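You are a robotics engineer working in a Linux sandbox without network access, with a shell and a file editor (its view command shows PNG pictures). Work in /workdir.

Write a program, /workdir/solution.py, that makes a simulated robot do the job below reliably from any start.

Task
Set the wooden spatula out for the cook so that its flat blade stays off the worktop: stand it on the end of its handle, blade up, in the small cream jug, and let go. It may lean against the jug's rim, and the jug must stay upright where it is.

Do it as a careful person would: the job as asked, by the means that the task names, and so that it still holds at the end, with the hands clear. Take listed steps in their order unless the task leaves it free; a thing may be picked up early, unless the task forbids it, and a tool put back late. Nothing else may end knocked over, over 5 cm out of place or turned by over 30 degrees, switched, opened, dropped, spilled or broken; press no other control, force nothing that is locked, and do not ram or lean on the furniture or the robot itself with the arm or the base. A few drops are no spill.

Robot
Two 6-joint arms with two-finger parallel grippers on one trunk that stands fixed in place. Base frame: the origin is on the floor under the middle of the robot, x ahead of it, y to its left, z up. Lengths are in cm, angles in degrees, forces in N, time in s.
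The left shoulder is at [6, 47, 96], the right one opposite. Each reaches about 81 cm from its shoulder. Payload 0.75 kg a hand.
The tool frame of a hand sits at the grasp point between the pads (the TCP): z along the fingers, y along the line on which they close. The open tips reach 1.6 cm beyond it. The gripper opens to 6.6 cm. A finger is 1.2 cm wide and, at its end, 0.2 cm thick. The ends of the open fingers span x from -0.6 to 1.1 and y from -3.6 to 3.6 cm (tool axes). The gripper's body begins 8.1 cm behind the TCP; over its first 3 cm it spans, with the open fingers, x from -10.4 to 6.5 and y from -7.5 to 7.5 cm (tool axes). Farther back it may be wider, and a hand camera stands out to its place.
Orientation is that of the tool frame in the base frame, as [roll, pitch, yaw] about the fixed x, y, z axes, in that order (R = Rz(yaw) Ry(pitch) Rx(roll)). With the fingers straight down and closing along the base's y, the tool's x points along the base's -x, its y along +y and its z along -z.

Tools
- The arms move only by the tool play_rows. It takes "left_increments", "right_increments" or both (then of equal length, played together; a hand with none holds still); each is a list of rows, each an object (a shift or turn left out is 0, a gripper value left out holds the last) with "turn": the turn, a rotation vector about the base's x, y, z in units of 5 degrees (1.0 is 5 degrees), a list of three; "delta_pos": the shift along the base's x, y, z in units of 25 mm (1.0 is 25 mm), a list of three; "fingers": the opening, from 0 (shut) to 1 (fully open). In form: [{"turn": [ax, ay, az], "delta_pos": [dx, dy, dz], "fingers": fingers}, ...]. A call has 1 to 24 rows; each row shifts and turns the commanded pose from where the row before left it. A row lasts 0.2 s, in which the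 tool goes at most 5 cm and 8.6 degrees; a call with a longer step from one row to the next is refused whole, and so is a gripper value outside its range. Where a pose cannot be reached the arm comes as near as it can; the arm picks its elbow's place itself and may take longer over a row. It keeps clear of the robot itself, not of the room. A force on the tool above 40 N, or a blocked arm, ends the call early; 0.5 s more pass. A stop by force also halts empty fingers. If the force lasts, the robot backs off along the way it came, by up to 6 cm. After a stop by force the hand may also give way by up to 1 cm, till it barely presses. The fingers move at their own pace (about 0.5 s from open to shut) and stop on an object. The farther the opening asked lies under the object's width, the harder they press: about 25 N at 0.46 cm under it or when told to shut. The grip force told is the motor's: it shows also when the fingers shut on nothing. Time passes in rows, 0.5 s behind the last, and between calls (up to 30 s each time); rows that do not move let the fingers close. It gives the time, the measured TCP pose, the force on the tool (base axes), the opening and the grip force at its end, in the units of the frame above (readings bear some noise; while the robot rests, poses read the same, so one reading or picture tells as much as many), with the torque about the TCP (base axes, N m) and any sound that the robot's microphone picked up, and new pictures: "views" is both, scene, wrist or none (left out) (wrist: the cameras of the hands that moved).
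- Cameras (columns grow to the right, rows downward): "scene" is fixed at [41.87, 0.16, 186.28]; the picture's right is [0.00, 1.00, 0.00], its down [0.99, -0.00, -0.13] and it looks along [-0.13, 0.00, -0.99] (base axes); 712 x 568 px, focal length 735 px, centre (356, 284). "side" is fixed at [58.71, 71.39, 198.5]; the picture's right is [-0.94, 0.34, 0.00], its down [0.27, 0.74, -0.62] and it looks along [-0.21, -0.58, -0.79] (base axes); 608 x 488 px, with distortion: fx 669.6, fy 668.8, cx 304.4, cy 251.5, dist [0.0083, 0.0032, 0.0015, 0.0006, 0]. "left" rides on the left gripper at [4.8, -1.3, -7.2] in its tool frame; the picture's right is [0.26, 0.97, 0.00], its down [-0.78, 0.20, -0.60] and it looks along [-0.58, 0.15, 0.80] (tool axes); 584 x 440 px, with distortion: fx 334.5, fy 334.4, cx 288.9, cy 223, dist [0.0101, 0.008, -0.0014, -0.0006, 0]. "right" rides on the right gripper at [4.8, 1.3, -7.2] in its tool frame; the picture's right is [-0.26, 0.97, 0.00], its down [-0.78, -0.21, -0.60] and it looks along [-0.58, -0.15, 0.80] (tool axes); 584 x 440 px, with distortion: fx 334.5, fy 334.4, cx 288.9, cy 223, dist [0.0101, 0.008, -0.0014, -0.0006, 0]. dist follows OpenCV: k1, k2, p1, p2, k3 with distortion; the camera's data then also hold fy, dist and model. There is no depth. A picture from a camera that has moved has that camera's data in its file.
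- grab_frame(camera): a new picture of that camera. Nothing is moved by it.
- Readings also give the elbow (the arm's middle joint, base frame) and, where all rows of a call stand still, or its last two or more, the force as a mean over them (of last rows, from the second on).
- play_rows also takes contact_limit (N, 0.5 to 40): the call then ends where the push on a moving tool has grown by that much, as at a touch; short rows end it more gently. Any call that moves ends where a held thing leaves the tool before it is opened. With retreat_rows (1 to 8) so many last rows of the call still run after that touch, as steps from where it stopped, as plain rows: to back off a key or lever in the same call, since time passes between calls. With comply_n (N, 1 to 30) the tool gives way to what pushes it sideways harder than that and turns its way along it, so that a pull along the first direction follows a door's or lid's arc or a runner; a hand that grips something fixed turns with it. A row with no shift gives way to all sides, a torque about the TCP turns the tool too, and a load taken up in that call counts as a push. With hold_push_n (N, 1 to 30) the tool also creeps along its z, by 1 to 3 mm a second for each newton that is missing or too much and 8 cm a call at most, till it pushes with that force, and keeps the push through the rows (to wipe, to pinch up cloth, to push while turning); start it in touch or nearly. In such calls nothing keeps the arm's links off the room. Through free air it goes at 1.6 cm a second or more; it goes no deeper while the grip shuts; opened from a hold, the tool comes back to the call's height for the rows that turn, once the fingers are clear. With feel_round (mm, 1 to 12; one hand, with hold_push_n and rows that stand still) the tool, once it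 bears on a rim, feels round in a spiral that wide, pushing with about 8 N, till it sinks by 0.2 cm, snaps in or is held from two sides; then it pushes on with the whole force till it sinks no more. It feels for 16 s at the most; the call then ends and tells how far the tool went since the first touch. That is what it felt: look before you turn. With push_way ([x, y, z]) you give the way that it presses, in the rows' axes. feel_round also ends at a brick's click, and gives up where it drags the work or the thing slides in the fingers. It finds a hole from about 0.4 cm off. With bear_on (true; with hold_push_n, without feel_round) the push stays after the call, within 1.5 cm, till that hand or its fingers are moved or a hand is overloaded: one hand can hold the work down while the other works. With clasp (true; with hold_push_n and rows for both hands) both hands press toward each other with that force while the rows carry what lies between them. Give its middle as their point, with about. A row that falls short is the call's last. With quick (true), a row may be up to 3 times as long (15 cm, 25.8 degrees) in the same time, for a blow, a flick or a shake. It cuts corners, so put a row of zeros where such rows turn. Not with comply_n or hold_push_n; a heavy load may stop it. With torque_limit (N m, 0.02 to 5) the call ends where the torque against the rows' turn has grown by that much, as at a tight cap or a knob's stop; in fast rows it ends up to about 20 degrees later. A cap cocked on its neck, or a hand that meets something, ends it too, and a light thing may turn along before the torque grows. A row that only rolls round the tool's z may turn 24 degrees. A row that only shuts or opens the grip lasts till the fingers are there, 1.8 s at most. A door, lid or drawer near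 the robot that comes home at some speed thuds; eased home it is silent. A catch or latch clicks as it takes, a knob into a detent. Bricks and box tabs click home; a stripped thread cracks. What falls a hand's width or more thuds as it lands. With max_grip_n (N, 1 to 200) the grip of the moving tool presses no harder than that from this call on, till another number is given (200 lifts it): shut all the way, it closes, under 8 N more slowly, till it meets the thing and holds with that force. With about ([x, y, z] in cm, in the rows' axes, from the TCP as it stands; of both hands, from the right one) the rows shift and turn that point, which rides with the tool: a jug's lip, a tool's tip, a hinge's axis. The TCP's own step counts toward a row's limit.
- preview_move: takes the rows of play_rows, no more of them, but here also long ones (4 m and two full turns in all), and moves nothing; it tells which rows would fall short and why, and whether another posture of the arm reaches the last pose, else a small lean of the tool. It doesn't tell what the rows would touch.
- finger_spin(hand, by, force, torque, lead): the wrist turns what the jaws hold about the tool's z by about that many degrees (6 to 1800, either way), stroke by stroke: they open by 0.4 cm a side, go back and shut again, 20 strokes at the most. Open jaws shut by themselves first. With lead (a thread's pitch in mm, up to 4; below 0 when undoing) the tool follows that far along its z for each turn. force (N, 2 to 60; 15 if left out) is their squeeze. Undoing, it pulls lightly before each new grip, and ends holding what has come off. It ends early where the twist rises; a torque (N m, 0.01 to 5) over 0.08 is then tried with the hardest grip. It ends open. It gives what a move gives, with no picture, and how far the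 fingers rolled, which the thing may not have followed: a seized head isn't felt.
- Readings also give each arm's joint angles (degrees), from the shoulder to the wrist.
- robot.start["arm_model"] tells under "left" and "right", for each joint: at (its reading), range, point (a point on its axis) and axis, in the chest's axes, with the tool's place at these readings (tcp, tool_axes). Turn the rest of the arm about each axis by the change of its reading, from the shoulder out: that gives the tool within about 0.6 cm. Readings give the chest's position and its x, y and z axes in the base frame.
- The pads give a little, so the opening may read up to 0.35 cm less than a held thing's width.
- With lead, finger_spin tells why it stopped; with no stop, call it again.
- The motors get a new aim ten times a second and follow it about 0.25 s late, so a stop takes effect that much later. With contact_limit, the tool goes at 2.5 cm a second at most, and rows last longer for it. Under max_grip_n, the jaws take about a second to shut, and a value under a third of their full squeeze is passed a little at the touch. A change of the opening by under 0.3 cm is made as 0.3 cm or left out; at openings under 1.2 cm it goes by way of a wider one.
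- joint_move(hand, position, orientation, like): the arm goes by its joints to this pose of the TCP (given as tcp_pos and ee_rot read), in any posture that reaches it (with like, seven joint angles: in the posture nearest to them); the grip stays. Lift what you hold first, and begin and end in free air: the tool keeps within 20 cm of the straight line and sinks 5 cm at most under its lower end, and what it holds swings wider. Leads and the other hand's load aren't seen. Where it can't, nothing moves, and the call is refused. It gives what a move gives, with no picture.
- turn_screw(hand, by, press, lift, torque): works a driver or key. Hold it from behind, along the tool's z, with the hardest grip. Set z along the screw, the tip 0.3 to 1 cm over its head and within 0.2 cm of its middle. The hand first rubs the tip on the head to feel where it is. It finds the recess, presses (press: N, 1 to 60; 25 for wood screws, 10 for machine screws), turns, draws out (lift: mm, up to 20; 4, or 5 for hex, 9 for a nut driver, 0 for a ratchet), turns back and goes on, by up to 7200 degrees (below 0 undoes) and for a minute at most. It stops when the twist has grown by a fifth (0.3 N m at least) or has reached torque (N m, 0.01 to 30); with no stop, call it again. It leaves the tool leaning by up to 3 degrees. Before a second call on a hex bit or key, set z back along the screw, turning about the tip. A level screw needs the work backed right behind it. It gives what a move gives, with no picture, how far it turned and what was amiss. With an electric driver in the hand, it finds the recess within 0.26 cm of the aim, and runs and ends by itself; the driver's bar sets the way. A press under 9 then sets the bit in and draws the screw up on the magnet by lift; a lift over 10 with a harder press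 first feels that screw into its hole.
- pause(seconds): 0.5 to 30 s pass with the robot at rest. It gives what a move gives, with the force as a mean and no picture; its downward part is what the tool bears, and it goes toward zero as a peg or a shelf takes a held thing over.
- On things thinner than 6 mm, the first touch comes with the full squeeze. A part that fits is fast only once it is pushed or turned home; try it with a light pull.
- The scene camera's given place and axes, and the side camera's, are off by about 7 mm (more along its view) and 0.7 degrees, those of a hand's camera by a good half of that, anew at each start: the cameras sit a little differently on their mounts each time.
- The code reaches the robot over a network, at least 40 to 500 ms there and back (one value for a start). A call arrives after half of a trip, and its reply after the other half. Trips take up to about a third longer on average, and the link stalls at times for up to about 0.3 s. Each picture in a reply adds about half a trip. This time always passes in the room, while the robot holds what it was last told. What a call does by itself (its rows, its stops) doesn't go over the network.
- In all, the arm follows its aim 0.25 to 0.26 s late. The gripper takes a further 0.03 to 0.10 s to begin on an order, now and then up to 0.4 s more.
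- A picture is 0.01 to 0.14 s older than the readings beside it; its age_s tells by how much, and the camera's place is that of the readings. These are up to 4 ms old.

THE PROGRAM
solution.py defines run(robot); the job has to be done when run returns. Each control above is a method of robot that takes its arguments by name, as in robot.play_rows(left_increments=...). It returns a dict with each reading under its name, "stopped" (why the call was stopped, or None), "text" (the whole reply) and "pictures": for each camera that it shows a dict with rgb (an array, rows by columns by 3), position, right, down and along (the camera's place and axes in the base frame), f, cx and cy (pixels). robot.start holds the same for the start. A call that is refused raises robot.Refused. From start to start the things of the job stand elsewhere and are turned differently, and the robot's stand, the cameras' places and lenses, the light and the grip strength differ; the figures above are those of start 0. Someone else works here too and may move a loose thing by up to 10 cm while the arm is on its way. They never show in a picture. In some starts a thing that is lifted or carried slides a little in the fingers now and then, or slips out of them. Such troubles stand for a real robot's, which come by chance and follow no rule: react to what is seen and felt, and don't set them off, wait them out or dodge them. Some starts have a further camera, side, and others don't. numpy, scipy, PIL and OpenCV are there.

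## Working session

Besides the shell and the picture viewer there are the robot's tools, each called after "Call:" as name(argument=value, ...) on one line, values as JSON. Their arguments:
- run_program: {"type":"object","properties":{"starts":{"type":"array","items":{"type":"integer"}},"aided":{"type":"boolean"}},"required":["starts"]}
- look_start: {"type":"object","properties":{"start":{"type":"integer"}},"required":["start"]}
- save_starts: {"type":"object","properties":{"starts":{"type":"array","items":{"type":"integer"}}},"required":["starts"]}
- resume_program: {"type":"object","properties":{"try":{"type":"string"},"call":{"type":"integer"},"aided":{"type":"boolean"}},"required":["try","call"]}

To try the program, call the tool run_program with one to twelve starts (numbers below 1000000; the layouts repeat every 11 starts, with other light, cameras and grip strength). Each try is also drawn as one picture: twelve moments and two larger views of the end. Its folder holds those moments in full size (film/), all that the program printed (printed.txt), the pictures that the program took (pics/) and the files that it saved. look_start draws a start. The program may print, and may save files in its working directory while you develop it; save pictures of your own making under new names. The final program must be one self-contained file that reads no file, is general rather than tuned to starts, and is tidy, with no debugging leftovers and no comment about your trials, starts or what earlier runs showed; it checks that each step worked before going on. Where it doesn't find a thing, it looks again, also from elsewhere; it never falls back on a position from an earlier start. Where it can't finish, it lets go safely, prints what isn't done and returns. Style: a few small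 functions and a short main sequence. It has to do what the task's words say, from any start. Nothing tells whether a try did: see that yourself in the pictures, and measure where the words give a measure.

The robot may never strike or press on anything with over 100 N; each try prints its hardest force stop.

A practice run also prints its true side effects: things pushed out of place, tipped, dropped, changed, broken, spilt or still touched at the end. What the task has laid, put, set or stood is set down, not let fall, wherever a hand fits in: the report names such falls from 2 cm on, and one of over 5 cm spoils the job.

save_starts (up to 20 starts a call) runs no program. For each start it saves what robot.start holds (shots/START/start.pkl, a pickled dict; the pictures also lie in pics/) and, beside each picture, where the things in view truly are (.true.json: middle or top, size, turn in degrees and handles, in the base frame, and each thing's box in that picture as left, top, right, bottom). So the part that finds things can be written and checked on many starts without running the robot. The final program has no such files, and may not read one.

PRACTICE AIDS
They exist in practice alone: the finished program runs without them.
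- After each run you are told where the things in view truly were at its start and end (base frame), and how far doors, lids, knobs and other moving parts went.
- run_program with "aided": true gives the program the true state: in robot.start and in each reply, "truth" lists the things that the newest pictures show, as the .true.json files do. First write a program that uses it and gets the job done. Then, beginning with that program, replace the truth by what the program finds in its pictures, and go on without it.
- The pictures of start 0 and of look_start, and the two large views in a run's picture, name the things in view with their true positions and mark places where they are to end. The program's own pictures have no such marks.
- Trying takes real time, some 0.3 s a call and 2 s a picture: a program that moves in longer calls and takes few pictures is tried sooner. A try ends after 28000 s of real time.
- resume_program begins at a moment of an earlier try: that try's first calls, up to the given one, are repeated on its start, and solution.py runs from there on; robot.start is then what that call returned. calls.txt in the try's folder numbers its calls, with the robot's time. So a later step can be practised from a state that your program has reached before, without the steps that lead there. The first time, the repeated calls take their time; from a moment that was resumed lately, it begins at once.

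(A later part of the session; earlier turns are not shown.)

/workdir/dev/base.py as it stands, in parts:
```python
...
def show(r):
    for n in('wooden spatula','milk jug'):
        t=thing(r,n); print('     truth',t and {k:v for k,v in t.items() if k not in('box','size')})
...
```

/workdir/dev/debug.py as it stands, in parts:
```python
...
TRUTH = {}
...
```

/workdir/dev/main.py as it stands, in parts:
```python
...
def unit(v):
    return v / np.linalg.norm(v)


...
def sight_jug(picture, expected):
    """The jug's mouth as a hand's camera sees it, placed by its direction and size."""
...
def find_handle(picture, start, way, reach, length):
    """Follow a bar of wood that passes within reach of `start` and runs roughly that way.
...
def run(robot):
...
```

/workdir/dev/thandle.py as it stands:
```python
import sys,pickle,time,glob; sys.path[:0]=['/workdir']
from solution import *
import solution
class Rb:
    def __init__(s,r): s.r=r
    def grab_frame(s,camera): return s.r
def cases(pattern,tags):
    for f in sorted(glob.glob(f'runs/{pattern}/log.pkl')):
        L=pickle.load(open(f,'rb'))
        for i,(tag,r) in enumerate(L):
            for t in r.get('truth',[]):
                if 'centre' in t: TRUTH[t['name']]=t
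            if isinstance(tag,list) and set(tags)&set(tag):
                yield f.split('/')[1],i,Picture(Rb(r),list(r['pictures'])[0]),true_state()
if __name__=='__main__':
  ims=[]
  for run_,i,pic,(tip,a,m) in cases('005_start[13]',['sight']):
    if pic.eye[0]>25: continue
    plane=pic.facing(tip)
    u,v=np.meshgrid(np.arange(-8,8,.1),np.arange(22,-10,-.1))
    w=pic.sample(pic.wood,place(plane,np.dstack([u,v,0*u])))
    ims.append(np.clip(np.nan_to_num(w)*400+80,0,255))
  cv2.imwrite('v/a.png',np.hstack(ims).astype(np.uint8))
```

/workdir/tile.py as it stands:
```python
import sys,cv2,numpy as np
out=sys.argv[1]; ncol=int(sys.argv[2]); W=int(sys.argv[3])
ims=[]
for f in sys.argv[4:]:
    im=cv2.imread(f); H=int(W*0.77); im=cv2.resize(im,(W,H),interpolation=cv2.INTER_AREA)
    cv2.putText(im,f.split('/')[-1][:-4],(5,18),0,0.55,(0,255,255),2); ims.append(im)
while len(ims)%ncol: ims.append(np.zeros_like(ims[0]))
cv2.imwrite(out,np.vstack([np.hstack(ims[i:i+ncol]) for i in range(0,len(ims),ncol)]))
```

```bash
cd /workdir; cat > show.sh <<'E'
#!/bin/bash
# show.sh run... : the log without the moves
for r in "$@"; do echo "== $r"; grep -v '^      t=.* $\|^\.\.\.\|TRUTH wood\|support\|^   handle\|^   jug' runs/$r/printed.txt | cut -c1-150; done
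E
chmod +x show.sh; ./show.sh 008_start1 008_start4 008_start5 008_start6 008_start10
```

```text
== 008_start1
   TRUTH milk jug [49.5, -5.1, 97.3] 137.0 0
plan 0.33 left [18.18  0.    1.03] [49.2   3.93 92.85] 99.32 [ 49.88  -5.51 102.3 ]
   wrist 3 0.36 [ 0.28 -1.8  -0.  ] -2.25
   wrist 1.5 0.29 [-0.11  0.37  0.  ] 0.0
   touched -0.02
   entry 0.25 (np.float64(-70.11005916445352), -8)
   views ((180, 28, 37), (260, 20, 37))
   hover [-0.11  0.4   0.  ]
   sight [-2.54  2.43  7.03] misfit 0.1 axis [-0.11  0.11  0.99]
   TRUE offset [-2.23  2.14  7.25] error [-0.31  0.29 -0.22] axis error [-1.46  1.55 -0.29]
   turned [-4.05  1.2  -0.57] moved [ 0.94 -2.05 -0.  ]
   L [18.92 -0.04  0.89]
   off course [-1.47  1.17  0.  ]
   entry 0.21 (np.float64(-50.59231055392939), -8)
   hover [0.06 0.12 0.  ]
   sight [-0.48  1.57  2.99] misfit 0.15 axis [0.02 0.02 1.  ]
   TRUE offset [-0.52  1.29  3.26] error [ 0.05  0.28 -0.27] axis error [-0.82  2.3   0.01]
   turned [ 0.86  2.82 -0.08] moved [-1.14 -0.31  0.  ]
   L [19.67 -0.13  0.81]
   off course [0.15 0.8  0.  ]
   touched -0.52
Done: the spatula stands in the jug.
== 008_start4
   TRUTH milk jug [47.6, -13.6, 97.3] 123.0 0
plan 0.58 left [18.18  0.    1.03] [39.91 36.22 92.85] -99.25 [ 47.88 -13.94 102.3 ]
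   wrist 3 0.44 [ 2.18 -0.18  0.  ] 3.0
   wrist 1.5 0.26 [-2.95  5.94  0.  ] 8.25
Setback: the spatula is not where it was seen
plan 0.58 left [18.18  0.    1.03] [45.44 37.29 92.85] -96.41 [ 47.88 -13.94 102.3 ]
   wrist 3 0.41 [ 1.92  0.04 -0.  ] 3.0
   wrist 1.5 0.37 [-0.56  0.16  0.  ] 0.75
   touched -0.06
   entry 0.5 (np.float64(-85.4870539639023), 8)
   views ((170, 28, 37), (250, 20, 37))
   hover [-0.04  0.18  0.  ]
   sight [-1.15 -1.8   4.79] misfit 1.11 axis [-0.19  0.33  0.93]
   TRUE offset [-1.58 -1.63  5.98] error [ 0.43 -0.17 -1.19] axis error [ 2.29 -2.03  1.29]
   entry 0.5 (np.float64(-85.4870539639023), 8)
   hover [0.06 0.01 0.  ]
   sight [-1.11 -1.94  5.23] misfit 1.48 axis [-0.2   0.33  0.92]
   TRUE offset [-1.63 -1.55  6.24] error [ 0.52 -0.38 -1.01] axis error [ 1.81 -1.33  0.92]
   entry 0.5 (np.float64(-85.4870539639023), 8)
   hover [-0.04  0.06  0.  ]
   sight [-1.13 -1.78  5.02] misfit 1.25 axis [-0.2   0.33  0.92]
   TRUE offset [-1.73 -1.45  6.24] error [ 0.6  -0.33 -1.22] axis error [ 1.75 -1.38  0.92]
   entry 0.5 (np.float64(-85.4870539639023), 8)
   hover [0.03 0.03 0.  ]
   sight [-1.06 -1.83  5.03] misfit 1.21 axis [-0.21  0.33  0.92]
   TRUE offset [-1.61 -1.44  5.96] error [ 0.55 -0.39 -0.93] axis error [ 1.01 -0.73  0.51]
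   entry 0.5 (np.float64(-85.4870539639023), 8)
   hover [-0.17 -0.01  0.  ]
   sight [-1.18 -1.9   4.85] misfit 0.99 axis [-0.22  0.33  0.92]
   TRUE offset [-1.73 -1.65  6.04] error [ 0.55 -0.25 -1.19] axis error [ 0.46 -1.63  0.72]
   turned [-2.13 -3.05  0.58] moved [1.83 0.57 0.  ]
   L [21.87  0.02  0.96]
   off course [-0.64 -2.01  0.  ]
   entry 0.35 (np.float64(-74.08247088522494), 8)
   hover [ 0.08 -0.11  0.  ]
   sight [-0.43  0.15  6.1 ] misfit 0.23 axis [-0.17  0.26  0.95]
   TRUE offset [-0.02  0.02  5.59] error [-0.41  0.13  0.51] axis error [ 1.09 -1.62  0.69]
   turned [-0.05 -0.92  0.25] moved [0.17 0.28 0.  ]
   L [19.78  0.03  0.95]
   off course [ 0.16 -0.14  0.  ]
   touched 1.32
Done: the spatula stands in the jug.
== 008_start5
   TRUTH milk jug [49.3, -11.8, 97.3] 167.0 0
plan 0.57 left [18.18  0.    1.03] [49.72 42.39 92.85] -100.22 [ 51.15 -10.74 102.3 ]
   wrist 3 0.46 [ 1.53 -0.46 -0.  ] 2.25
   wrist 1.5 0.38 [-0.69 -0.05  0.  ] 0.75
   touched 0.01
   entry 0.49 (np.float64(-81.98420532325127), 8)
   views ((170, 28, 37), (250, 20, 37))
Setback: the spatula slipped out of the fingers
plan 0.57 left [18.18  0.    1.03] [48.94 41.88 92.85] -102.93 [ 51.36 -10.78 102.3 ]
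   wrist 3 0.48 [ 2.42 -0.35  0.  ] 3.0
   wrist 1.5 0.41 [-0.7  -0.03  0.  ] 0.75
   touched 0.07
   entry 0.49 (np.float64(-81.87371303441495), 8)
   views ((170, 28, 37), (250, 20, 37))
   hover [-0.11 -0.01  0.  ]
   sight [-0.26 -0.72  6.2 ] misfit 0.48 axis [-0.28  0.3   0.91]
   TRUE offset [-0.18 -0.57  6.48] error [-0.08 -0.15 -0.29] axis error [-0.28 -0.57  0.1 ]
   turned [-1.45 -5.12  1.23] moved [1.46 0.13 0.  ]
   L [20.48  0.08  0.99]
   off course [ 0.45 -0.95  0.  ]
   entry 0.35 (np.float64(-70.92835330467669), 8)
   hover [0.21 0.02 0.  ]
   sight [0.27 0.14 4.92] misfit 0.07 axis [-0.17  0.25  0.95]
   TRUE offset [0.42 0.24 5.06] error [-0.15 -0.1  -0.14] axis error [ 1.58 -0.71  0.49]
   turned [ 0.09  0.93 -0.23] moved [-0.88  0.08  0.  ]
   L [19.81  0.11  1.01]
   off course [0.73 0.   0.  ]
   touched 0.04
Done: the spatula stands in the jug.
== 008_start6
   TRUTH milk jug [36.6, -14.8, 97.3] -95.0 0
plan 0.84 left [18.18  0.    1.03] [42.34 23.87 92.85] -102.03 [ 37.12 -12.52 102.3 ]
   wrist 3 0.53 [-0.98  1.22  0.  ] 0.0
   wrist 1.5 0.67 [-6.21 -2.89  0.  ] -2.25
Setback: the spatula is not where it was seen
plan 0.36 left [18.    0.    1.05] [43.13 32.22 92.85] -104.6 [ 37.16 -12.08 102.3 ]
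   wrist 3 0.41 [ 1.62 -0.66  0.  ] 0.0
   wrist 1.5 0.39 [0.09 0.19 0.  ] -0.75
   touched 0.08
   entry 0.36 (np.float64(-92.19129577091395), -8)
   views ((180, 36, 37), (260, 20, 37))
   hover [-0.04  0.11  0.  ]
   sight [-0.56  2.41  7.82] misfit 0.26 axis [-0.16  0.04  0.99]
   TRUE offset [-0.79  2.96  8.03] error [ 0.23 -0.55 -0.21] axis error [-0.59 -0.61 -0.06]
   turned [1.82 0.72 0.26] moved [-0.61 -0.06 -0.  ]
   L [18.1   0.06  0.98]
   off course [0.36 0.82 0.  ]
   entry 0.37 (np.float64(-92.67809189096607), -8)
   hover [0.31 0.18 0.  ]
   sight [-0.24  1.38  3.75] misfit 0.05 axis [-0.13  0.02  0.99]
   TRUE offset [-0.33  1.45  4.19] error [ 0.09 -0.08 -0.44] axis error [-0.21 -1.66  0.03]
   turned [0. 0. 0.] moved [ 0.14 -0.16  0.  ]
   L [18.35 -0.01  0.9 ]
   off course [0.18 0.39 0.  ]
   touched -0.36
Done: the spatula stands in the jug.
== 008_start10
   TRUTH milk jug [39.0, -17.5, 97.3] 142.0 0
plan inf None None [53.78 27.13 92.85] -94.57 [ 40.48 -18.43 102.3 ]
   wrist 3 0.28 [ 0.57 -0.84  0.  ] -0.75
   wrist 1.5 0.32 [0.14 0.2  0.  ] 0.75
   touched 0.75
   spot (np.float64(0.6664274948627757), Pose(p=array([51.43, 24.86, 92.85]), R=array([[-0.5 ,  0.87,  0.  ],
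       [-0.87, -0.5 ,  0.  ],
       [ 0.  ,  0.  ,  1.  ]])))
   touched 0.8
plan 0.57 left [18.18  0.    1.03] [52.5  26.7  92.85] -120.24 [ 40.63 -17.92 102.3 ]
   wrist 3 0.35 [ 1.62 -1.04  0.  ] 0.75
   wrist 1.5 0.29 [-0.17  0.3   0.  ] 0.0
   touched 0.13
   entry 0.49 (np.float64(-91.93450316630184), 8)
   views ((170, 36, 37), (250, 20, 37))
Setback: the spatula slipped out of the fingers
plan 0.57 left [18.18  0.    1.03] [53.31 24.4  92.85] -128.0 [ 40.57 -17.97 102.3 ]
   wrist 3 0.38 [ 1.47 -0.82  0.  ] 0.0
   wrist 1.5 0.35 [-0.22  0.28  0.  ] 0.0
   touched 0.09
   entry 0.49 (np.float64(-91.99169201276173), 8)
   views ((170, 36, 37), (250, 20, 37))
Setback: the spatula slipped out of the fingers
plan 0.57 left [18.18  0.    1.03] [53.35 23.8  92.85] -130.16 [ 40.58 -17.96 102.3 ]
   wrist 3 0.31 [ 1.41 -0.86 -0.  ] 0.75
   wrist 1.5 0.27 [0.06 0.24 0.  ] 0.0
   touched 0.09
   entry 0.49 (np.float64(-91.98726804782393), 8)
   views ((170, 36, 37), (250, 20, 37))
Setback: the spatula slipped out of the fingers
plan 0.57 left [18.18  0.    1.03] [53.75 17.22 92.85] -155.8 [ 40.63 -17.91 102.3 ]
   wrist 3 0.27 [ 1.65 -0.23  0.  ] 2.25
   wrist 1.5 0.23 [0.49 0.11 0.  ] 2.25
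Setback: the spatula is not where it was seen
plan 0.59 left [18.18  0.    1.03] [53.65 17.08 92.85] -155.54 [ 40.46 -18.42 102.3 ]
   wrist 3 0.24 [ 1.14 -0.39  0.  ] 2.25
Setback: the spatula is not where it was seen
plan 0.59 left [18.18  0.    1.03] [53.68 17.06 92.85] -155.71 [ 40.49 -18.48 102.3 ]
   wrist 3 0.28 [ 1.54 -0.39 -0.  ] 1.5
   wrist 1.5 0.26 [0.76 0.21 0.  ] 2.25
   touched 0.05
   entry 0.51 (np.float64(-92.23346831605294), 8)
   views ((170, 36, 37), (250, 20, 37))
   hover [0.06 0.07 0.  ]
   sight [-0.93 -1.31  5.76] misfit 0.1 axis [-0.18  0.27  0.95]
   TRUE offset [-0.94 -0.74  6.07] error [ 0.01 -0.57 -0.31] axis error [-0.87 -2.04  0.47]
   turned [ 1.85 -2.35  1.02] moved [1.31 1.99 0.  ]
   L [20.38  0.07  1.01]
   off course [-0.31 -1.61  0.  ]
   entry 0.34 (np.float64(-90.59237563680237), 8)
   hover [0.18 0.18 0.  ]
   sight [-0.2   1.27  2.95] misfit 0.13 axis [-0.1   0.22  0.97]
   TRUE offset [-0.19  1.66  3.04] error [-0.01 -0.39 -0.08] axis error [-0.32 -2.2   0.52]
   turned [2.77 1.09 0.05] moved [-0.37 -0.29 -0.  ]
   L [21.37  0.13  1.04]
   off course [0.17 1.29 0.  ]
   entry 0.34 (np.float64(-90.95693838793534), 8)
   hover [0.1  0.17 0.  ]
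   sight [-0.55  0.5   4.14] misfit 0.27 axis [-0.12  0.25  0.96]
   TRUE offset [-0.35  0.73  4.28] error [-0.2  -0.23 -0.14] axis error [-0.56 -3.25  0.89]
   turned [ 0.97 -0.28  0.2 ] moved [0.29 0.08 0.  ]
   L [21.36  0.19  1.07]
   off course [-0.07  0.4   0.  ]
   touched 0.09
Done: the spatula stands in the jug.
```

View /workdir/runs/008_start10/film.png

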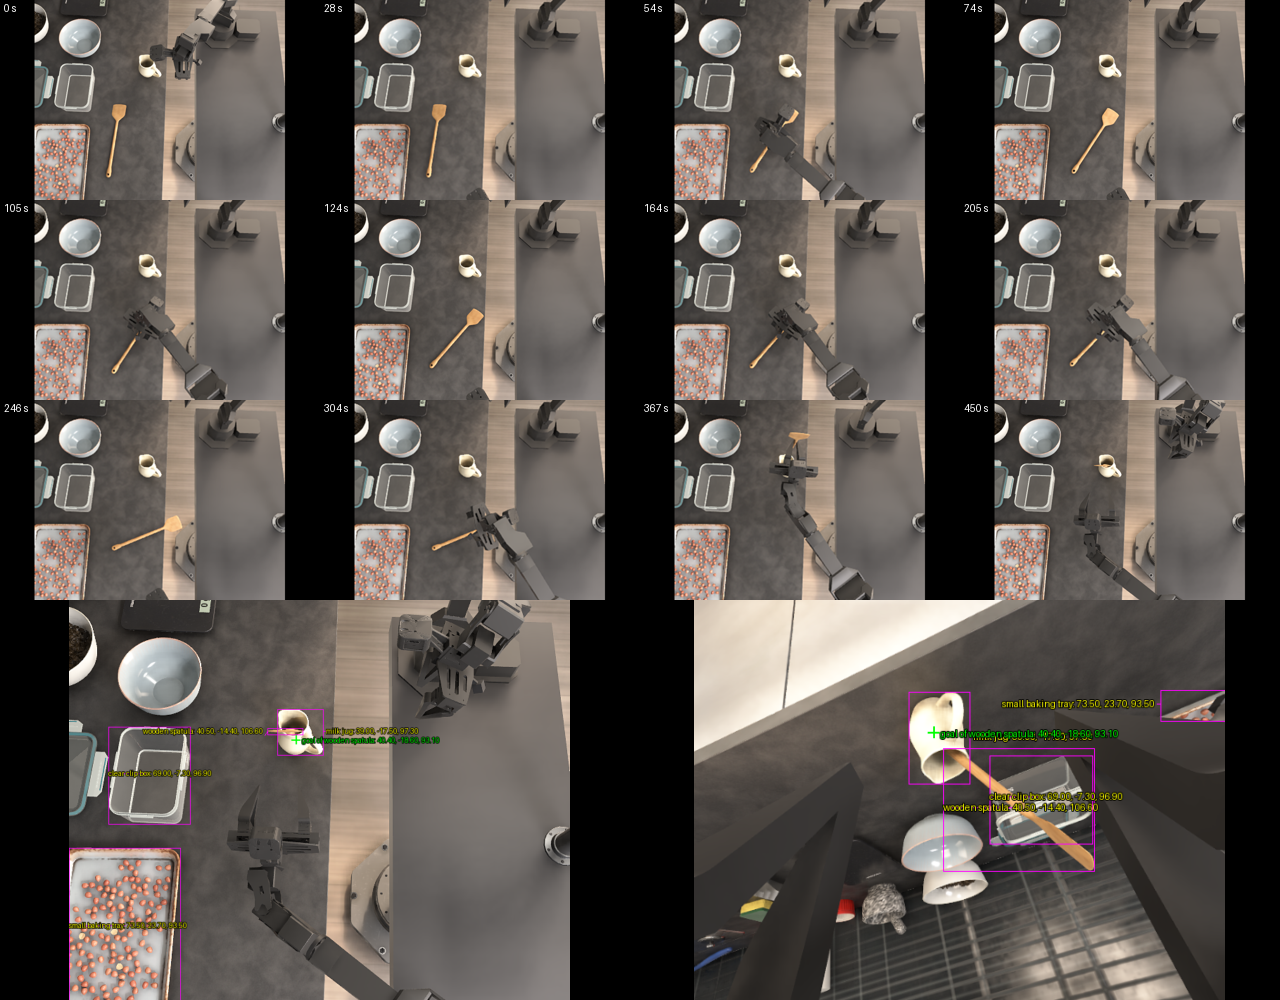

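```bash
cd /workdir; grep -n -B14 -A1 'left the tool' runs/008_start10/printed.txt | cut -c1-150 | head -60; grep -n 'play_rows' runs/008_start10/calls.txt | awk '{print $1,$2}' | tr '\n' ' ' | cut -c1-2500; echo; grep -B45 'touched 1.32' runs/008_start4/printed.txt | cut -c1-140 | tail -22; ls runs/008_start10/pics/*left.png runs/008_start4/pics/*right.png | xargs -n 6 echo
```

```text
63-      t=105.4 l p=[41.77 10.17 95.57] err=[-0.2  0.1 -0.1] gap=4.0 F=[-16.3, 19.0, -6.2] q=[ 49  34  60  -9  88 -70]  
64-      t=106.4 l p=[41.77 10.16 95.25] err=[-0.2  0.1  0.1] gap=4.0 F=[-9.1, 9.7, -1.3] q=[ 49  35  60  -9  88 -70]  
65-      t=107.4 l p=[41.75 10.17 94.58] err=[-0.3  0.1 -0. ] gap=4.0 F=[-17.2, 19.4, -6.0] q=[ 49  36  59  -9  88 -70]  
66-      t=108.4 l p=[41.78 10.13 94.25] err=[-0.2  0.   0.2] gap=4.0 F=[-5.9, 7.2, 1.2] q=[ 49  36  59  -9  88 -70]  
67-      t=109.3 l p=[41.75 10.1  94.02] err=[-0.2 -0.   0.5] gap=4.0 F=[-2.5, 2.2, 5.6] q=[ 49  36  59  -9  88 -70]  
68-      t=110.4 l p=[41.76 10.09 94.02] err=[-0.2 -0.1  1. ] gap=4.0 F=[-8.1, 8.9, 7.8] q=[ 49  36  59  -9  88 -70]  
69-      t=111.4 l p=[41.77 10.08 94.01] err=[-0.2 -0.1  1.6] gap=4.03 F=[-8.7, 8.1, 11.2] q=[ 49  36  59  -9  88 -70]  
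70-   touched 0.13
71-      t=112.3 l p=[41.76 10.09 94.01] err=[-0.2 -0.   0.7] gap=4.0 F=[-8.0, 8.5, 4.7] q=[ 49  36  59  -9  88 -70]  
72-   TRUTH wooden spatula [43.8, 12.7, 92.9] -121.0 15
73-      t=113.8 l p=[41.76 10.11 93.94] err=[-0.2 -0.   0.6] gap=0.97 F=[-3.5, 4.5, 6.1] q=[ 49  37  59  -9  88 -70]  
74-   entry 0.49 (np.float64(-91.93450316630184), 8)
75-   views ((170, 36, 37), (250, 20, 37))
76-   TRUTH wooden spatula [43.6, 11.5, 92.9] -128.0 0
77:      t=116.5 l p=[ 41.2   10.78 105.71] err=[0. 0. 0.] gap=0.0 F=[2.9, -3.9, 2.8] q=[ 49  23  59  -9  88 -70] stopped in row 6 (left hand): the he
78-Setback: the spatula slipped out of the fingers
--
93-      t=158.9 l p=[40.68  9.47 96.01] err=[-0.3  0.1  0.3] gap=4.0 F=[-7.4, 7.8, -0.2] q=[ 51  32  62  -9  85 -76]  
94-      t=159.8 l p=[40.67  9.45 95.84] err=[-0.3  0.1  0.7] gap=4.0 F=[-2.1, 2.0, 2.9] q=[ 51  32  62  -9  85 -76]  
95-      t=160.8 l p=[40.72  9.49 95.21] err=[-0.2  0.1  0.6] gap=4.0 F=[-5.4, 6.7, 1.0] q=[ 51  33  62 -10  85 -76]  
96-      t=161.8 l p=[40.69  9.47 94.74] err=[-0.2  0.   0.7] gap=4.0 F=[-3.8, 4.2, 1.1] q=[ 51  34  62 -10  85 -76]  
97-      t=162.8 l p=[40.67  9.53 94.29] err=[-0.2  0.1  0.8] gap=4.0 F=[-3.1, 1.9, 1.9] q=[ 51  34  62 -10  85 -76]  
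98-      t=163.8 l p=[40.69  9.51 93.98] err=[-0.2  0.   1. ] gap=4.0 F=[-3.8, 3.2, 5.9] q=[ 51  34  62 -10  85 -76]  
99-      t=164.8 l p=[40.69  9.51 93.97] err=[-0.2  0.   1.5] gap=4.0 F=[-10.5, 12.6, 6.0] q=[ 51  34  62 -10  85 -76]  
100-   touched 0.09
101-      t=165.8 l p=[40.69  9.5  93.97] err=[-0.2  0.1  0.6] gap=4.0 F=[-4.8, 3.6, 3.0] q=[ 51  34  62 -10  85 -76]  
102-   TRUTH wooden spatula [43.2, 11.9, 92.9] -129.0 4
103-      t=167.2 l p=[40.68  9.51 93.96] err=[-0.2  0.1  0.6] gap=0.97 F=[3.2, -4.8, 7.7] q=[ 51  34  62 -10  85 -76]  
104-   entry 0.49 (np.float64(-91.99169201276173), 8)
105-   views ((170, 36, 37), (250, 20, 37))
106-   TRUTH wooden spatula [43.0, 11.2, 92.9] -130.0 20
107:      t=170.3 l p=[ 40.02  10.22 106.02] err=[0. 0. 0.] gap=0.0 F=[3.6, -3.9, 2.3] q=[ 51  21  62 -10  86 -76] stopped in row 6 (left hand): the h
108-Setback: the spatula slipped out of the fingers
--
123-      t=211.7 l p=[40.03  9.44 96.03] err=[-0.2  0.3  0.4] gap=4.0 F=[-8.0, 9.6, -0.7] q=[ 52  31  64 -10  84 -77]  
124-      t=212.7 l p=[40.03  9.42 95.7 ] err=[-0.2  0.3  0.6] gap=4.0 F=[-11.1, 13.1, -2.5] q=[ 52  32  64 -10  84 -77]  
125-      t=213.7 l p=[40.06  9.46 95.03] err=[-0.2  0.3  0.4] gap=4.0 F=[-11.5, 15.0, -2.5] q=[ 52  32  64 -10  84 -77]  
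126-      t=214.7 l p=[40.07  9.4  94.59] err=[-0.1  0.2  0.5] gap=4.0 F=[-9.5, 12.5, -2.6] q=[ 52  33  64 -10  84 -77]  
127-      t=215.7 l p=[40.14  9.35 94.25] err=[-0.1  0.2  0.7] gap=4.0 F=[-2.8, 2.9, 2.6] q=[ 52  33  64 -10  84 -77]  
128-      t=216.7 l p=[40.13  9.35 93.98] err=[-0.   0.1  1. ] gap=4.0 F=[-3.7, 4.9, 5.6] q=[ 52  34  64 -10  84 -77]  
129-      t=217.7 l p=[40.13  9.34 93.97] err=[-0.   0.1  1.5] gap=3.96 F=[-11.9, 15.4, 4.5] q=[ 52  34  64 -10  85 -77]  
130-   touched 0.09
131-      t=218.7 l p=[40.13  9.34 93.97] err=[-0.1  0.1  0.6] gap=4.0 F=[3.6, -4.4, 6.5] q=[ 52  34  64 -10  85 -77]  
132-   TRUTH wooden spatula [42.7, 11.6, 92.9] -131.0 13
133-      t=220.3 l p=[40.12  9.35 93.96] err=[-0.1  0.2  0.6] gap=0.97 F=[1.9, -2.1, 5.4] q=[ 52  34  64 -10  85 -77]  
134-   entry 0.49 (np.float64(-91.98726804782393), 8)
135-   views ((170, 36, 37), (250, 20, 37))
136-   TRUTH wooden spatula [39.1, 9.8, 92.9] -155.0 13
137:      t=223.7 l p=[ 39.04  10.67 109.63] err=[0. 0. 0.] gap=0.0 F=[2.0, -2.0, 3.0] q=[ 52  16  63 -10  85 -77] stopped in row 7 (left hand): the h
138-Setback: the spatula slipped out of the fingers
1:1 1.1 2:2 5.1 3:3 6.0 4:4 9.9 9:9 28.3 10:10 29.3 11:11 33.8 13:13 36.4 15:15 38.5 16:16 39.9 17:17 40.9 18:18 41.8 19:19 42.8 20:20 43.8 21:21 44.8 22:22 46.2 23:23 51.2 24:24 54.2 25:25 55.2 26:26 56.2 27:27 57.2 28:28 58.2 29:29 59.2 30:30 60.2 31:31 61.2 32:32 62.1 33:33 63.1 34:34 64.9 35:35 67.2 36:36 71.4 37:37 72.4 38:38 73.8 43:43 93.8 44:44 94.8 45:45 99.1 47:47 101.7 49:49 104.0 50:50 105.4 51:51 106.4 52:52 107.4 53:53 108.4 54:54 109.3 55:55 110.4 56:56 111.4 57:57 112.3 58:58 113.8 59:59 116.5 60:60 117.7 61:61 121.5 62:62 122.5 63:63 124.0 68:68 147.2 69:69 148.2 70:70 152.7 72:72 155.3 74:74 157.5 75:75 158.9 76:76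 159.8 77:77 160.8 78:78 161.8 79:79 162.8 80:80 163.8 81:81 164.8 82:82 165.8 83:83 167.2 84:84 170.3 85:85 171.7 86:86 176.0 87:87 177.0 88:88 178.4 93:93 199.7 94:94 200.8 95:95 205.2 97:97 207.9 99:99 210.3 100:100 211.7 101:101 212.7 102:102 213.7 103:103 214.7 104:104 215.7 105:105 216.7 106:106 217.7 107:107 218.7 108:108 220.3 109:109 223.7 110:110 224.7 111:111 228.9 112:112 230.0 113:113 231.4 118:118 252.1 119:119 253.1 120:120 258.4 122:122 261.0 124:124 264.4 125:125 269.8 126:126 270.9 127:127 272.3 132:132 295.2 133:133 296.2 134:134 301.4 136:136 304.0 137:137 309.0 138:138 310.0 139:139 311.4 144:144 329.7 145:145 330.7 146:146 335.9 148:148 338.6 150:150 340.8 151:151 342.1 152:152 343.2 153:153 344.2 154:154 345.3 155:155 346.4 156:156 347.4 157:157 348.4 158:158 349.3 159:159 350.3 160:160 351.8 161:161 354.4 162:162 360.1 163:163 361.1 164:164 362.0 165:165 364.5 167:167 367.3 168:168 372.8 170:170 375.6 171:171 377.8 173:173 380.5 174:174 386.2 176:176 389.2 177:177 391.0 179:179 394.0 180:180 399.5 182:182 402.0 183:183 403.1 184:184 404.1 185:185 405.1 186:186 406.1 187:187 407.2 188:188 408.2 189:189 409.2 190:190 410.2 191:191 411.2 192:192 412.3 193:193 413.4 194:194 414.4 195:195 415.4 196:196 416.4 197:197 417.4 198:198 418.4 199:199 419.3 200:200 420.4 201:201 421.4 202:202 422.4 204:204 424.7 205:205 430.4 207:207 437.9 208:208 441.4 210:210 443.9 211:211 449.5 

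      t=168.9 l p=[ 47.59  -8.54 120.4 ] err=[ 0.1  0.1 -0.2] gap=0.93 F=[-12.5, 11.7, -3.0] q=[ 45  34  50  80  31 -77]  
   TRUTH wooden spatula [47.3, -12.4, 113.9] 120.0 103
      t=169.7 l p=[ 47.71  -8.73 119.84] err=[0.1 0.1 0. ] gap=0.93 F=[-5.4, 5.8, 2.5] q=[ 45  34  50  80  31 -78]  
   TRUTH wooden spatula [47.4, -12.5, 113.4] 118.0 103
      t=170.5 l p=[ 47.85  -8.88 119.34] err=[0.  0.1 0.2] gap=0.93 F=[-1.2, -0.1, 3.4] q=[ 45  35  50  80  31 -78]  
   TRUTH wooden spatula [47.5, -12.6, 112.4] 118.0 102
      t=171.3 l p=[ 48.07  -9.1  118.36] err=[ 0.1  0.1 -0. ] gap=0.93 F=[-9.7, 8.9, 0.0] q=[ 45  36  51  80  31 -78]  
   TRUTH wooden spatula [47.6, -12.7, 111.9] 118.0 102
      t=172.2 l p=[ 48.16  -9.22 117.88] err=[0.  0.1 0.2] gap=0.93 F=[-1.1, 1.4, 4.0] q=[ 45  36  51  80  31 -78]  
   TRUTH wooden spatula [47.7, -12.9, 111.2] 117.0 102
      t=173.0 l p=[ 48.28  -9.38 117.26] err=[-0.   0.1  0.3] gap=0.93 F=[3.3, -3.9, 5.6] q=[ 45  36  51  81  31 -79]  
   TRUTH wooden spatula [47.8, -13.0, 110.1] 115.0 101
      t=173.8 l p=[ 48.47  -9.53 116.15] err=[ 0.   0.1 -0. ] gap=0.93 F=[-9.7, 10.5, -0.1] q=[ 45  37  51  80  31 -78]  
   TRUTH wooden spatula [47.9, -13.1, 109.7] 115.0 101
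      t=174.6 l p=[ 48.55  -9.69 115.76] err=[-0.1  0.1  0.3] gap=0.93 F=[3.8, -2.9, 5.3] q=[ 45  38  51  81  31 -79]  
   TRUTH wooden spatula [48.0, -13.1, 108.9] 114.0 100
      t=175.4 l p=[ 48.77  -9.77 114.96] err=[0.  0.2 0.2] gap=0.93 F=[3.3, -1.6, 5.2] q=[ 45  38  51  80  31 -78]  
   TRUTH wooden spatula [48.1, -13.2, 107.9] 114.0 99
      t=176.3 l p=[ 48.93  -9.89 113.99] err=[0.1 0.2 0. ] gap=0.93 F=[-6.2, 5.7, 1.2] q=[ 45  39  51  80  31 -79]  
      t=177.1 l p=[ 48.93  -9.93 113.93] err=[-0.1  0.3  0.7] gap=0.93 F=[-2.3, 4.6, 4.6] q=[ 45  39  51  81  31 -79]  
      t=178.0 l p=[ 49.01  -9.93 113.91] err=[-0.1  0.4  1.4] gap=0.93 F=[-12.4, 13.8, 3.9] q=[ 45  39  51  81  31 -79]  
   touched 1.32
runs/008_start10/pics/000_left.png runs/008_start10/pics/008_left.png runs/008_start10/pics/016_left.png runs/008_start10/pics/018_left.png runs/008_start10/pics/051_left.png runs/008_start10/pics/059_left.png
runs/008_start10/pics/061_left.png runs/008_start10/pics/083_left.png runs/008_start10/pics/090_left.png runs/008_start10/pics/093_left.png runs/008_start10/pics/113_left.png runs/008_start10/pics/120_left.png
runs/008_start10/pics/122_left.png runs/008_start10/pics/142_left.png runs/008_start10/pics/148_left.png runs/008_start10/pics/151_left.png runs/008_start10/pics/158_left.png runs/008_start10/pics/164_left.png
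runs/008_start10/pics/172_left.png runs/008_start10/pics/178_left.png runs/008_start10/pics/180_left.png runs/008_start4/pics/000_right.png runs/008_start4/pics/007_right.png runs/008_start4/pics/025_right.png
runs/008_start4/pics/055_right.png runs/008_start4/pics/060_right.png runs/008_start4/pics/063_right.png runs/008_start4/pics/067_right.png runs/008_start4/pics/071_right.png runs/008_start4/pics/075_right.png
runs/008_start4/pics/079_right.png runs/008_start4/pics/083_right.png runs/008_start4/pics/086_right.png runs/008_start4/pics/090_right.png runs/008_start4/pics/094_right.png runs/008_start4/pics/098_right.png
runs/008_start4/pics/122_right.png runs/008_start4/pics/126_right.png runs/008_start4/pics/129_right.png runs/008_start4/pics/133_right.png
```

```bash
cd /workdir; cat > solution.py <<'E'
def run(robot):
    for k in range(10):
        r=robot.play_rows(left_increments=[{'delta_pos':[0,0,0.5]}])
        t=[(t['centre'],t['yaw'],t['tilt']) for t in r.get('truth',[]) if 'spatula' in t['name']]
        print(r['t'],r['left_tcp_pos'],r['left_finger_gap'],r['left_finger_force'],t,r['stopped'] and 'stopped')
E
python3 tile.py v/a.png 4 480 runs/008_start10/pics/{016,018,059,061,148,151,164}_left.png runs/008_start4/pics/{055,060,063,090,094}_right.png
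```

```text
(no output)
```

Call:
resume_program(try="008_start10", call=83, aided=true)

```text
start 10: the program ran to its end; ended at 177 s after 10 calls; force stops 0; side effects: none; picture: runs/009_start10/film.png
truly, at the start (base frame, cm): wooden spatula middle [52.2, 12.1, 92.9], turned -94.0 degrees; milk jug top [40.4, -18.6, 93.1], turned 142.0 degrees; milk jug middle [39.0, -17.5, 97.3], turned 142.0 degrees; hob three zone key middle [43.9, 96.0, 92.9], slid to -0.0 (shut 0.0, open 0.2); hob two zone key middle [43.9, 100.0, 92.9], slid to -0.0 (shut 0.0, open 0.2); oven function knob middle [33.9, 83.7, 74.9], turned to 135.0 degrees (shut 0.0, open 315.0); hob one zone key middle [43.9, 104.0, 92.9], slid to -0.0 (shut 0.0, open 0.2)
truly, at the end (base frame, cm): wooden spatula middle [43.2, 11.7, 92.9], turned -128.0 degrees; milk jug top [40.4, -18.6, 93.1], turned 142.0 degrees; milk jug middle [39.0, -17.5, 97.3], turned 142.0 degrees; clear clip box middle [69.0, -7.3, 96.9], turned -90.0 degrees; small baking tray middle [73.5, 23.7, 93.5], turned -88.0 degrees
truly, parts that move: hob three zone key slides from 0 (shut) to 2 (open) mm: -0 at the start, -0 to -0 on the way, -0 at the end; hob two zone key slides from 0 (shut) to 2 (open) mm: -0 at the start, -0 to -0 on the way, -0 at the end; oven function knob turns from 0 (shut) to 315 (open) degrees: 135 at the start, 135 to 135 on the way, 135 at the end; hob one zone key slides from 0 (shut) to 2 (open) mm: -0 at the start, -0 to -0 on the way, -0 at the end; front lid clip turns from 0 (shut) to 90 (open) degrees: 0 at the start, 0 to 0 on the way, 0 at the end; left lid clip turns from 0 (shut) to 90 (open) degrees: 0 at the start, 0 to 0 on the way, 0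 at the end; cutlery drawer slides from 0 (shut) to 420 (open) mm: 0 at the start, 0 to 0 on the way, 0 at the end
168.2 [40.54, 9.73, 94.34] 0.97 28.8 [([43.0, 12.1, 93.3], -129.0, 7)] None
169.1 [40.57, 9.7, 95.43] 0.97 29.0 [([43.0, 12.1, 94.4], -129.0, 7)] None
170.1 [40.57, 9.71, 96.55] 0.0 7.6 [([43.4, 11.6, 93.3], -128.0, 15)] None
171.2 [40.61, 9.67, 96.72] 0.0 23.3 [([43.2, 11.7, 92.9], -128.0, 0)] stopped
172.2 [40.53, 9.79, 97.42] 0.0 22.5 [([43.2, 11.7, 92.9], -128.0, 0)] None
173.2 [40.54, 9.78, 98.79] 0.0 22.8 [([43.2, 11.7, 92.9], -128.0, 0)] None
174.2 [40.53, 9.8, 100.23] 0.0 22.7 [([43.2, 11.7, 92.9], -128.0, 0)] None
175.2 [40.52, 9.82, 102.02] 0.0 22.7 [([43.2, 11.7, 92.9], -128.0, 0)] None
176.2 [40.53, 9.78, 103.33] 0.0 22.2 [([43.2, 11.7, 92.9], -128.0, 0)] None
177.1 [40.65, 9.68, 104.57] 0.0 23.2 [([43.2, 11.7, 92.9], -128.0, 0)] None
```

Call:
resume_program(try="008_start10", call=108, aided=true)

```text
start 10: the program ran to its end; ended at 230 s after 10 calls; force stops 0; side effects: wooden spatula on the floor; picture: runs/010_start10/film.png
truly, at the start (base frame, cm): wooden spatula middle [52.2, 12.1, 92.9], turned -94.0 degrees; milk jug top [40.4, -18.6, 93.1], turned 142.0 degrees; milk jug middle [39.0, -17.5, 97.3], turned 142.0 degrees; hob three zone key middle [43.9, 96.0, 92.9], slid to -0.0 (shut 0.0, open 0.2); hob two zone key middle [43.9, 100.0, 92.9], slid to -0.0 (shut 0.0, open 0.2); oven function knob middle [33.9, 83.7, 74.9], turned to 135.0 degrees (shut 0.0, open 315.0); hob one zone key middle [43.9, 104.0, 92.9], slid to -0.0 (shut 0.0, open 0.2)
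truly, at the end (base frame, cm): wooden spatula middle [13.9, 43.3, 0.6], turned 125.0 degrees; milk jug top [40.4, -18.6, 93.1], turned 142.0 degrees; milk jug middle [39.0, -17.5, 97.3], turned 142.0 degrees; clear clip box middle [69.0, -7.3, 96.9], turned -90.0 degrees; small baking tray middle [73.5, 23.7, 93.5], turned -88.0 degrees
truly, parts that move: hob three zone key slides from 0 (shut) to 2 (open) mm: -0 at the start, -0 to -0 on the way, -0 at the end; hob two zone key slides from 0 (shut) to 2 (open) mm: -0 at the start, -0 to -0 on the way, -0 at the end; oven function knob turns from 0 (shut) to 315 (open) degrees: 135 at the start, 135 to 135 on the way, 135 at the end; hob one zone key slides from 0 (shut) to 2 (open) mm: -0 at the start, -0 to -0 on the way, -0 at the end; cutlery drawer slides from 0 (shut) to 420 (open) mm: 0 at the start, 0 to 0 on the way, 0 at the end
220.6 [39.5, 10.34, 99.06] 0.0 22.5 [([13.9, 43.3, 0.6], 125.0, 20)] None
221.6 [39.46, 10.32, 100.15] 0.0 22.7 [([13.9, 43.3, 0.6], 125.0, 20)] None
222.6 [39.49, 10.29, 101.6] 0.0 22.7 [([13.9, 43.3, 0.6], 125.0, 20)] None
223.6 [39.53, 10.26, 103.18] 0.0 22.6 [([13.9, 43.3, 0.6], 125.0, 20)] None
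224.6 [39.49, 10.29, 104.83] 0.0 22.9 [([13.9, 43.3, 0.6], 125.0, 20)] None
225.6 [39.55, 10.21, 106.12] 0.0 22.4 [([13.9, 43.3, 0.6], 125.0, 20)] None
226.6 [39.55, 10.21, 107.35] 0.0 22.7 [([13.9, 43.3, 0.6], 125.0, 20)] None
227.6 [39.66, 10.11, 108.66] 0.0 23.3 [([13.9, 43.3, 0.6], 125.0, 20)] None
228.6 [39.66, 10.14, 109.88] 0.0 22.2 [([13.9, 43.3, 0.6], 125.0, 20)] None
229.6 [39.69, 10.11, 111.26] 0.0 22.3 [([13.9, 43.3, 0.6], 125.0, 20)] None
```

View /workdir/v/a.png

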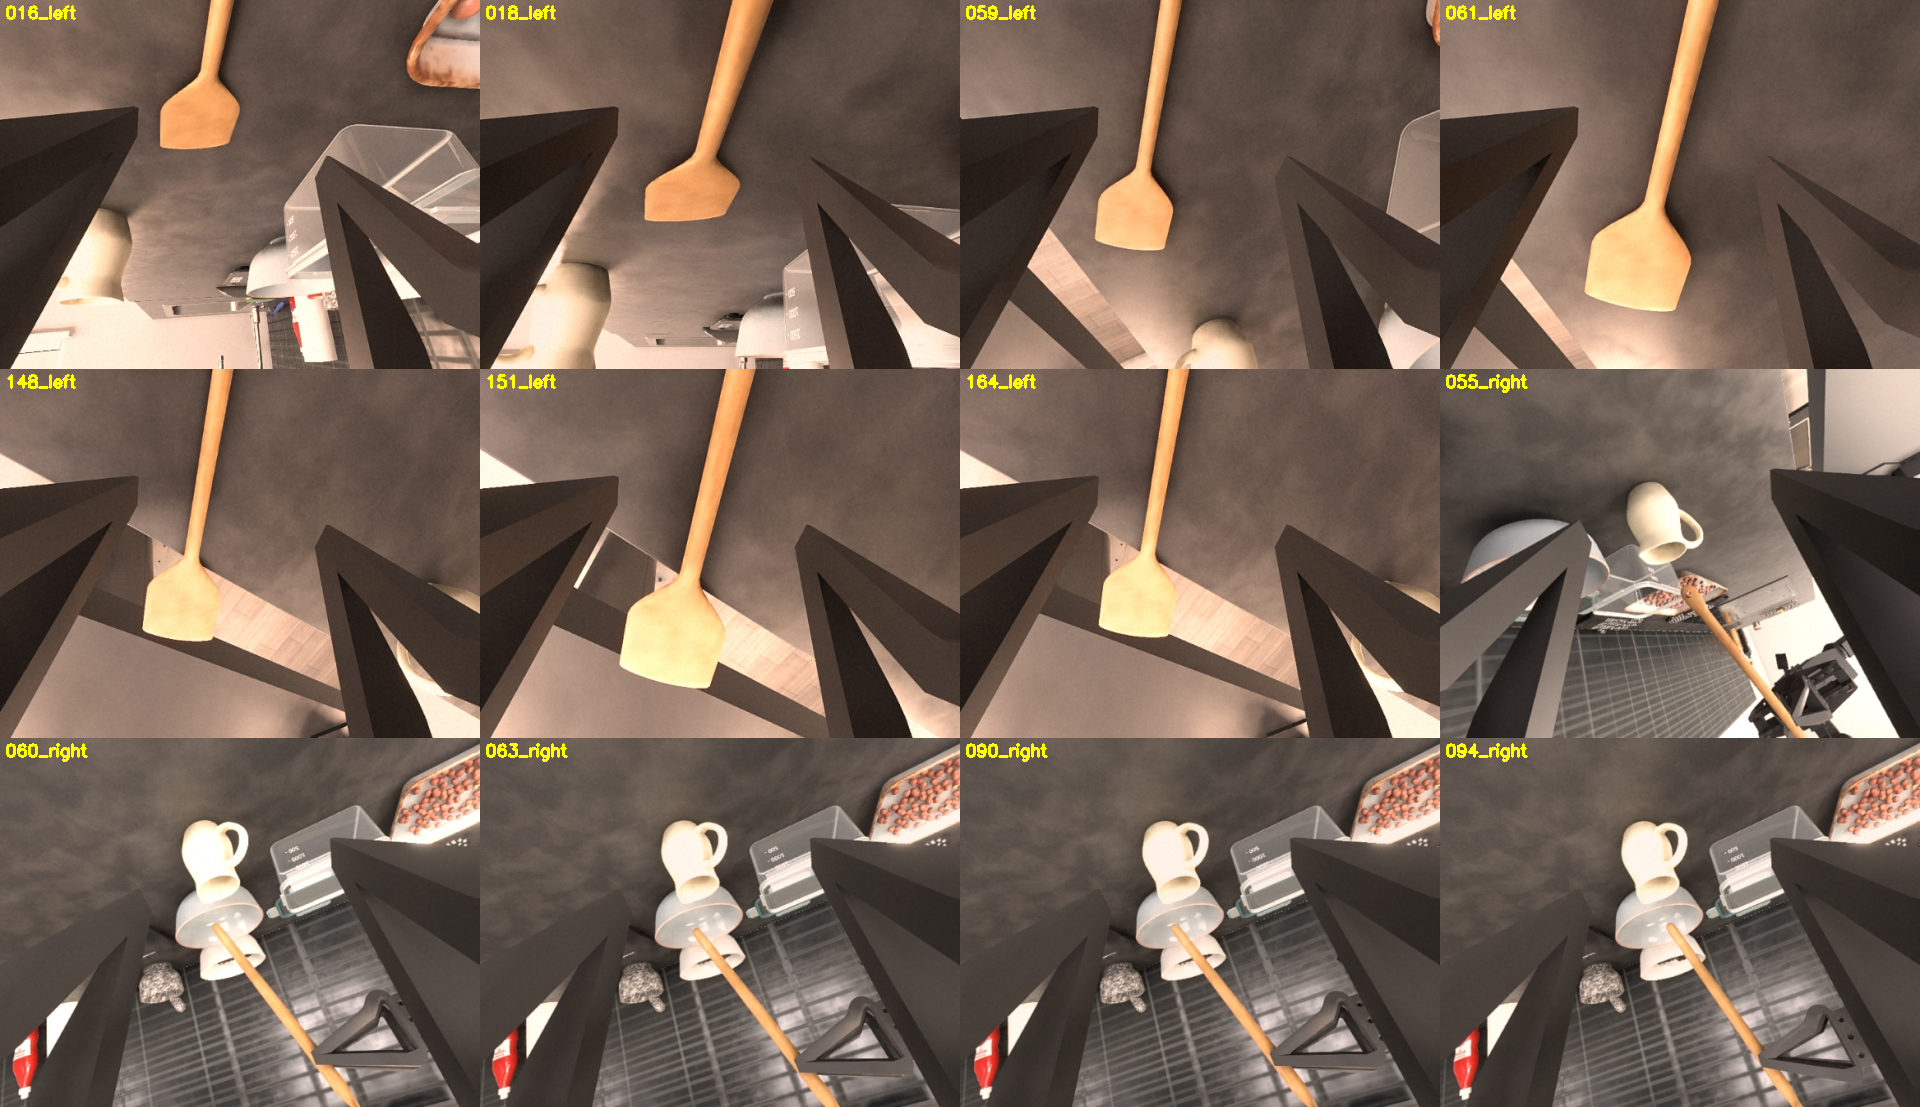

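```bash
cd /workdir; cat dev/main.py dev/debug.py > solution.py; cat > dev/th3.py <<'E'
from thandle import *
import solution
solution.debug=lambda *a:None
rng=np.random.default_rng(0)
out=[]
for pat in ('005*','008*'):
  for run_,i,pic,(tip,a,m) in cases(pat,['sight']):
    ax=unit(a+rng.normal(0,0.06,3)); guess=tip+15*a+rng.normal(0,1.2,3)
    j=sight_jug(pic,m+rng.normal(0,1,3))
    rgb=pic.camera['rgb'].astype(np.float32); level=rgb.sum(2); low,high=np.percentile(level,[15,55])
    r,g,b=np.moveaxis(rgb/(rgb[(level>=low)&(level<=high)].mean(0)+1e-3),-1,0)
    row=[]
    for tone in (pic.wood,1.5*(g-b)/(g+b+1)):
        pic.wood=tone
        fit,end,axis=find_handle(pic,guess,-ax,7,24)
        ray=unit(end-pic.eye); e2=pic.eye+ray*(ray@(j+tip-m-pic.eye)); err=e2-j-(tip-m)
        n=unit(np.cross(ray,a))
        row+=[fit,err@n,err@np.cross(n,ray),np.degrees(unit(np.cross(ray,axis))@a)]
    out.append(row)
    if max(abs(row[2]),abs(row[6]))>0.6 or min(row[0],row[4])<5: print(run_,i,np.round(row,2))
out=np.array(out); print(len(out),out.mean(0),out.std(0),np.abs(out).max(0),out.min(0),sep='\n')
E
python3 dev/th3.py
```

```text
005_start3 75 [ 4.82 -0.44  0.02 -0.14  7.25 -0.35  0.02 -0.13]
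008_start10 172 [ 8.93 -0.89 -3.61  5.74  8.85  0.08 -0.64  3.02]
008_start4 44 [ 7.03 -0.48 -1.86  2.02  6.67 -0.22 -0.62  0.23]
008_start4 53 [ 6.89 -0.51 -1.87  2.09  6.49 -0.25 -0.58  0.23]
008_start4 56 [ 6.69 -0.75 -2.33  3.4   6.33 -0.25 -0.41  0.63]
008_start4 65 [ 6.34 -0.38 -1.75  2.55  6.12 -0.04 -0.51 -0.25]
008_start4 68 [ 6.47 -0.35 -1.81  1.47  6.1  -0.14 -0.57 -0.39]
008_start4 77 [ 6.09 -0.31  0.72  2.48  6.84 -0.36 -0.39  2.48]
008_start5 59 [11.62 -0.1  -0.75  0.96 11.28 -0.19 -0.57  0.93]
008_start6 52 [ 8.92  0.2  -0.6   1.14  8.75  0.2  -0.53  1.14]
62
[ 8.43 -0.05 -0.41  0.35  8.49 -0.02 -0.25  0.15]
[1.6  0.31 0.66 2.08 1.46 0.26 0.21 1.83]
[11.95  0.89  3.61  5.74 11.85  0.6   0.64  4.74]
[ 4.82 -0.89 -3.61 -3.06  5.14 -0.48 -0.64 -3.06]
```

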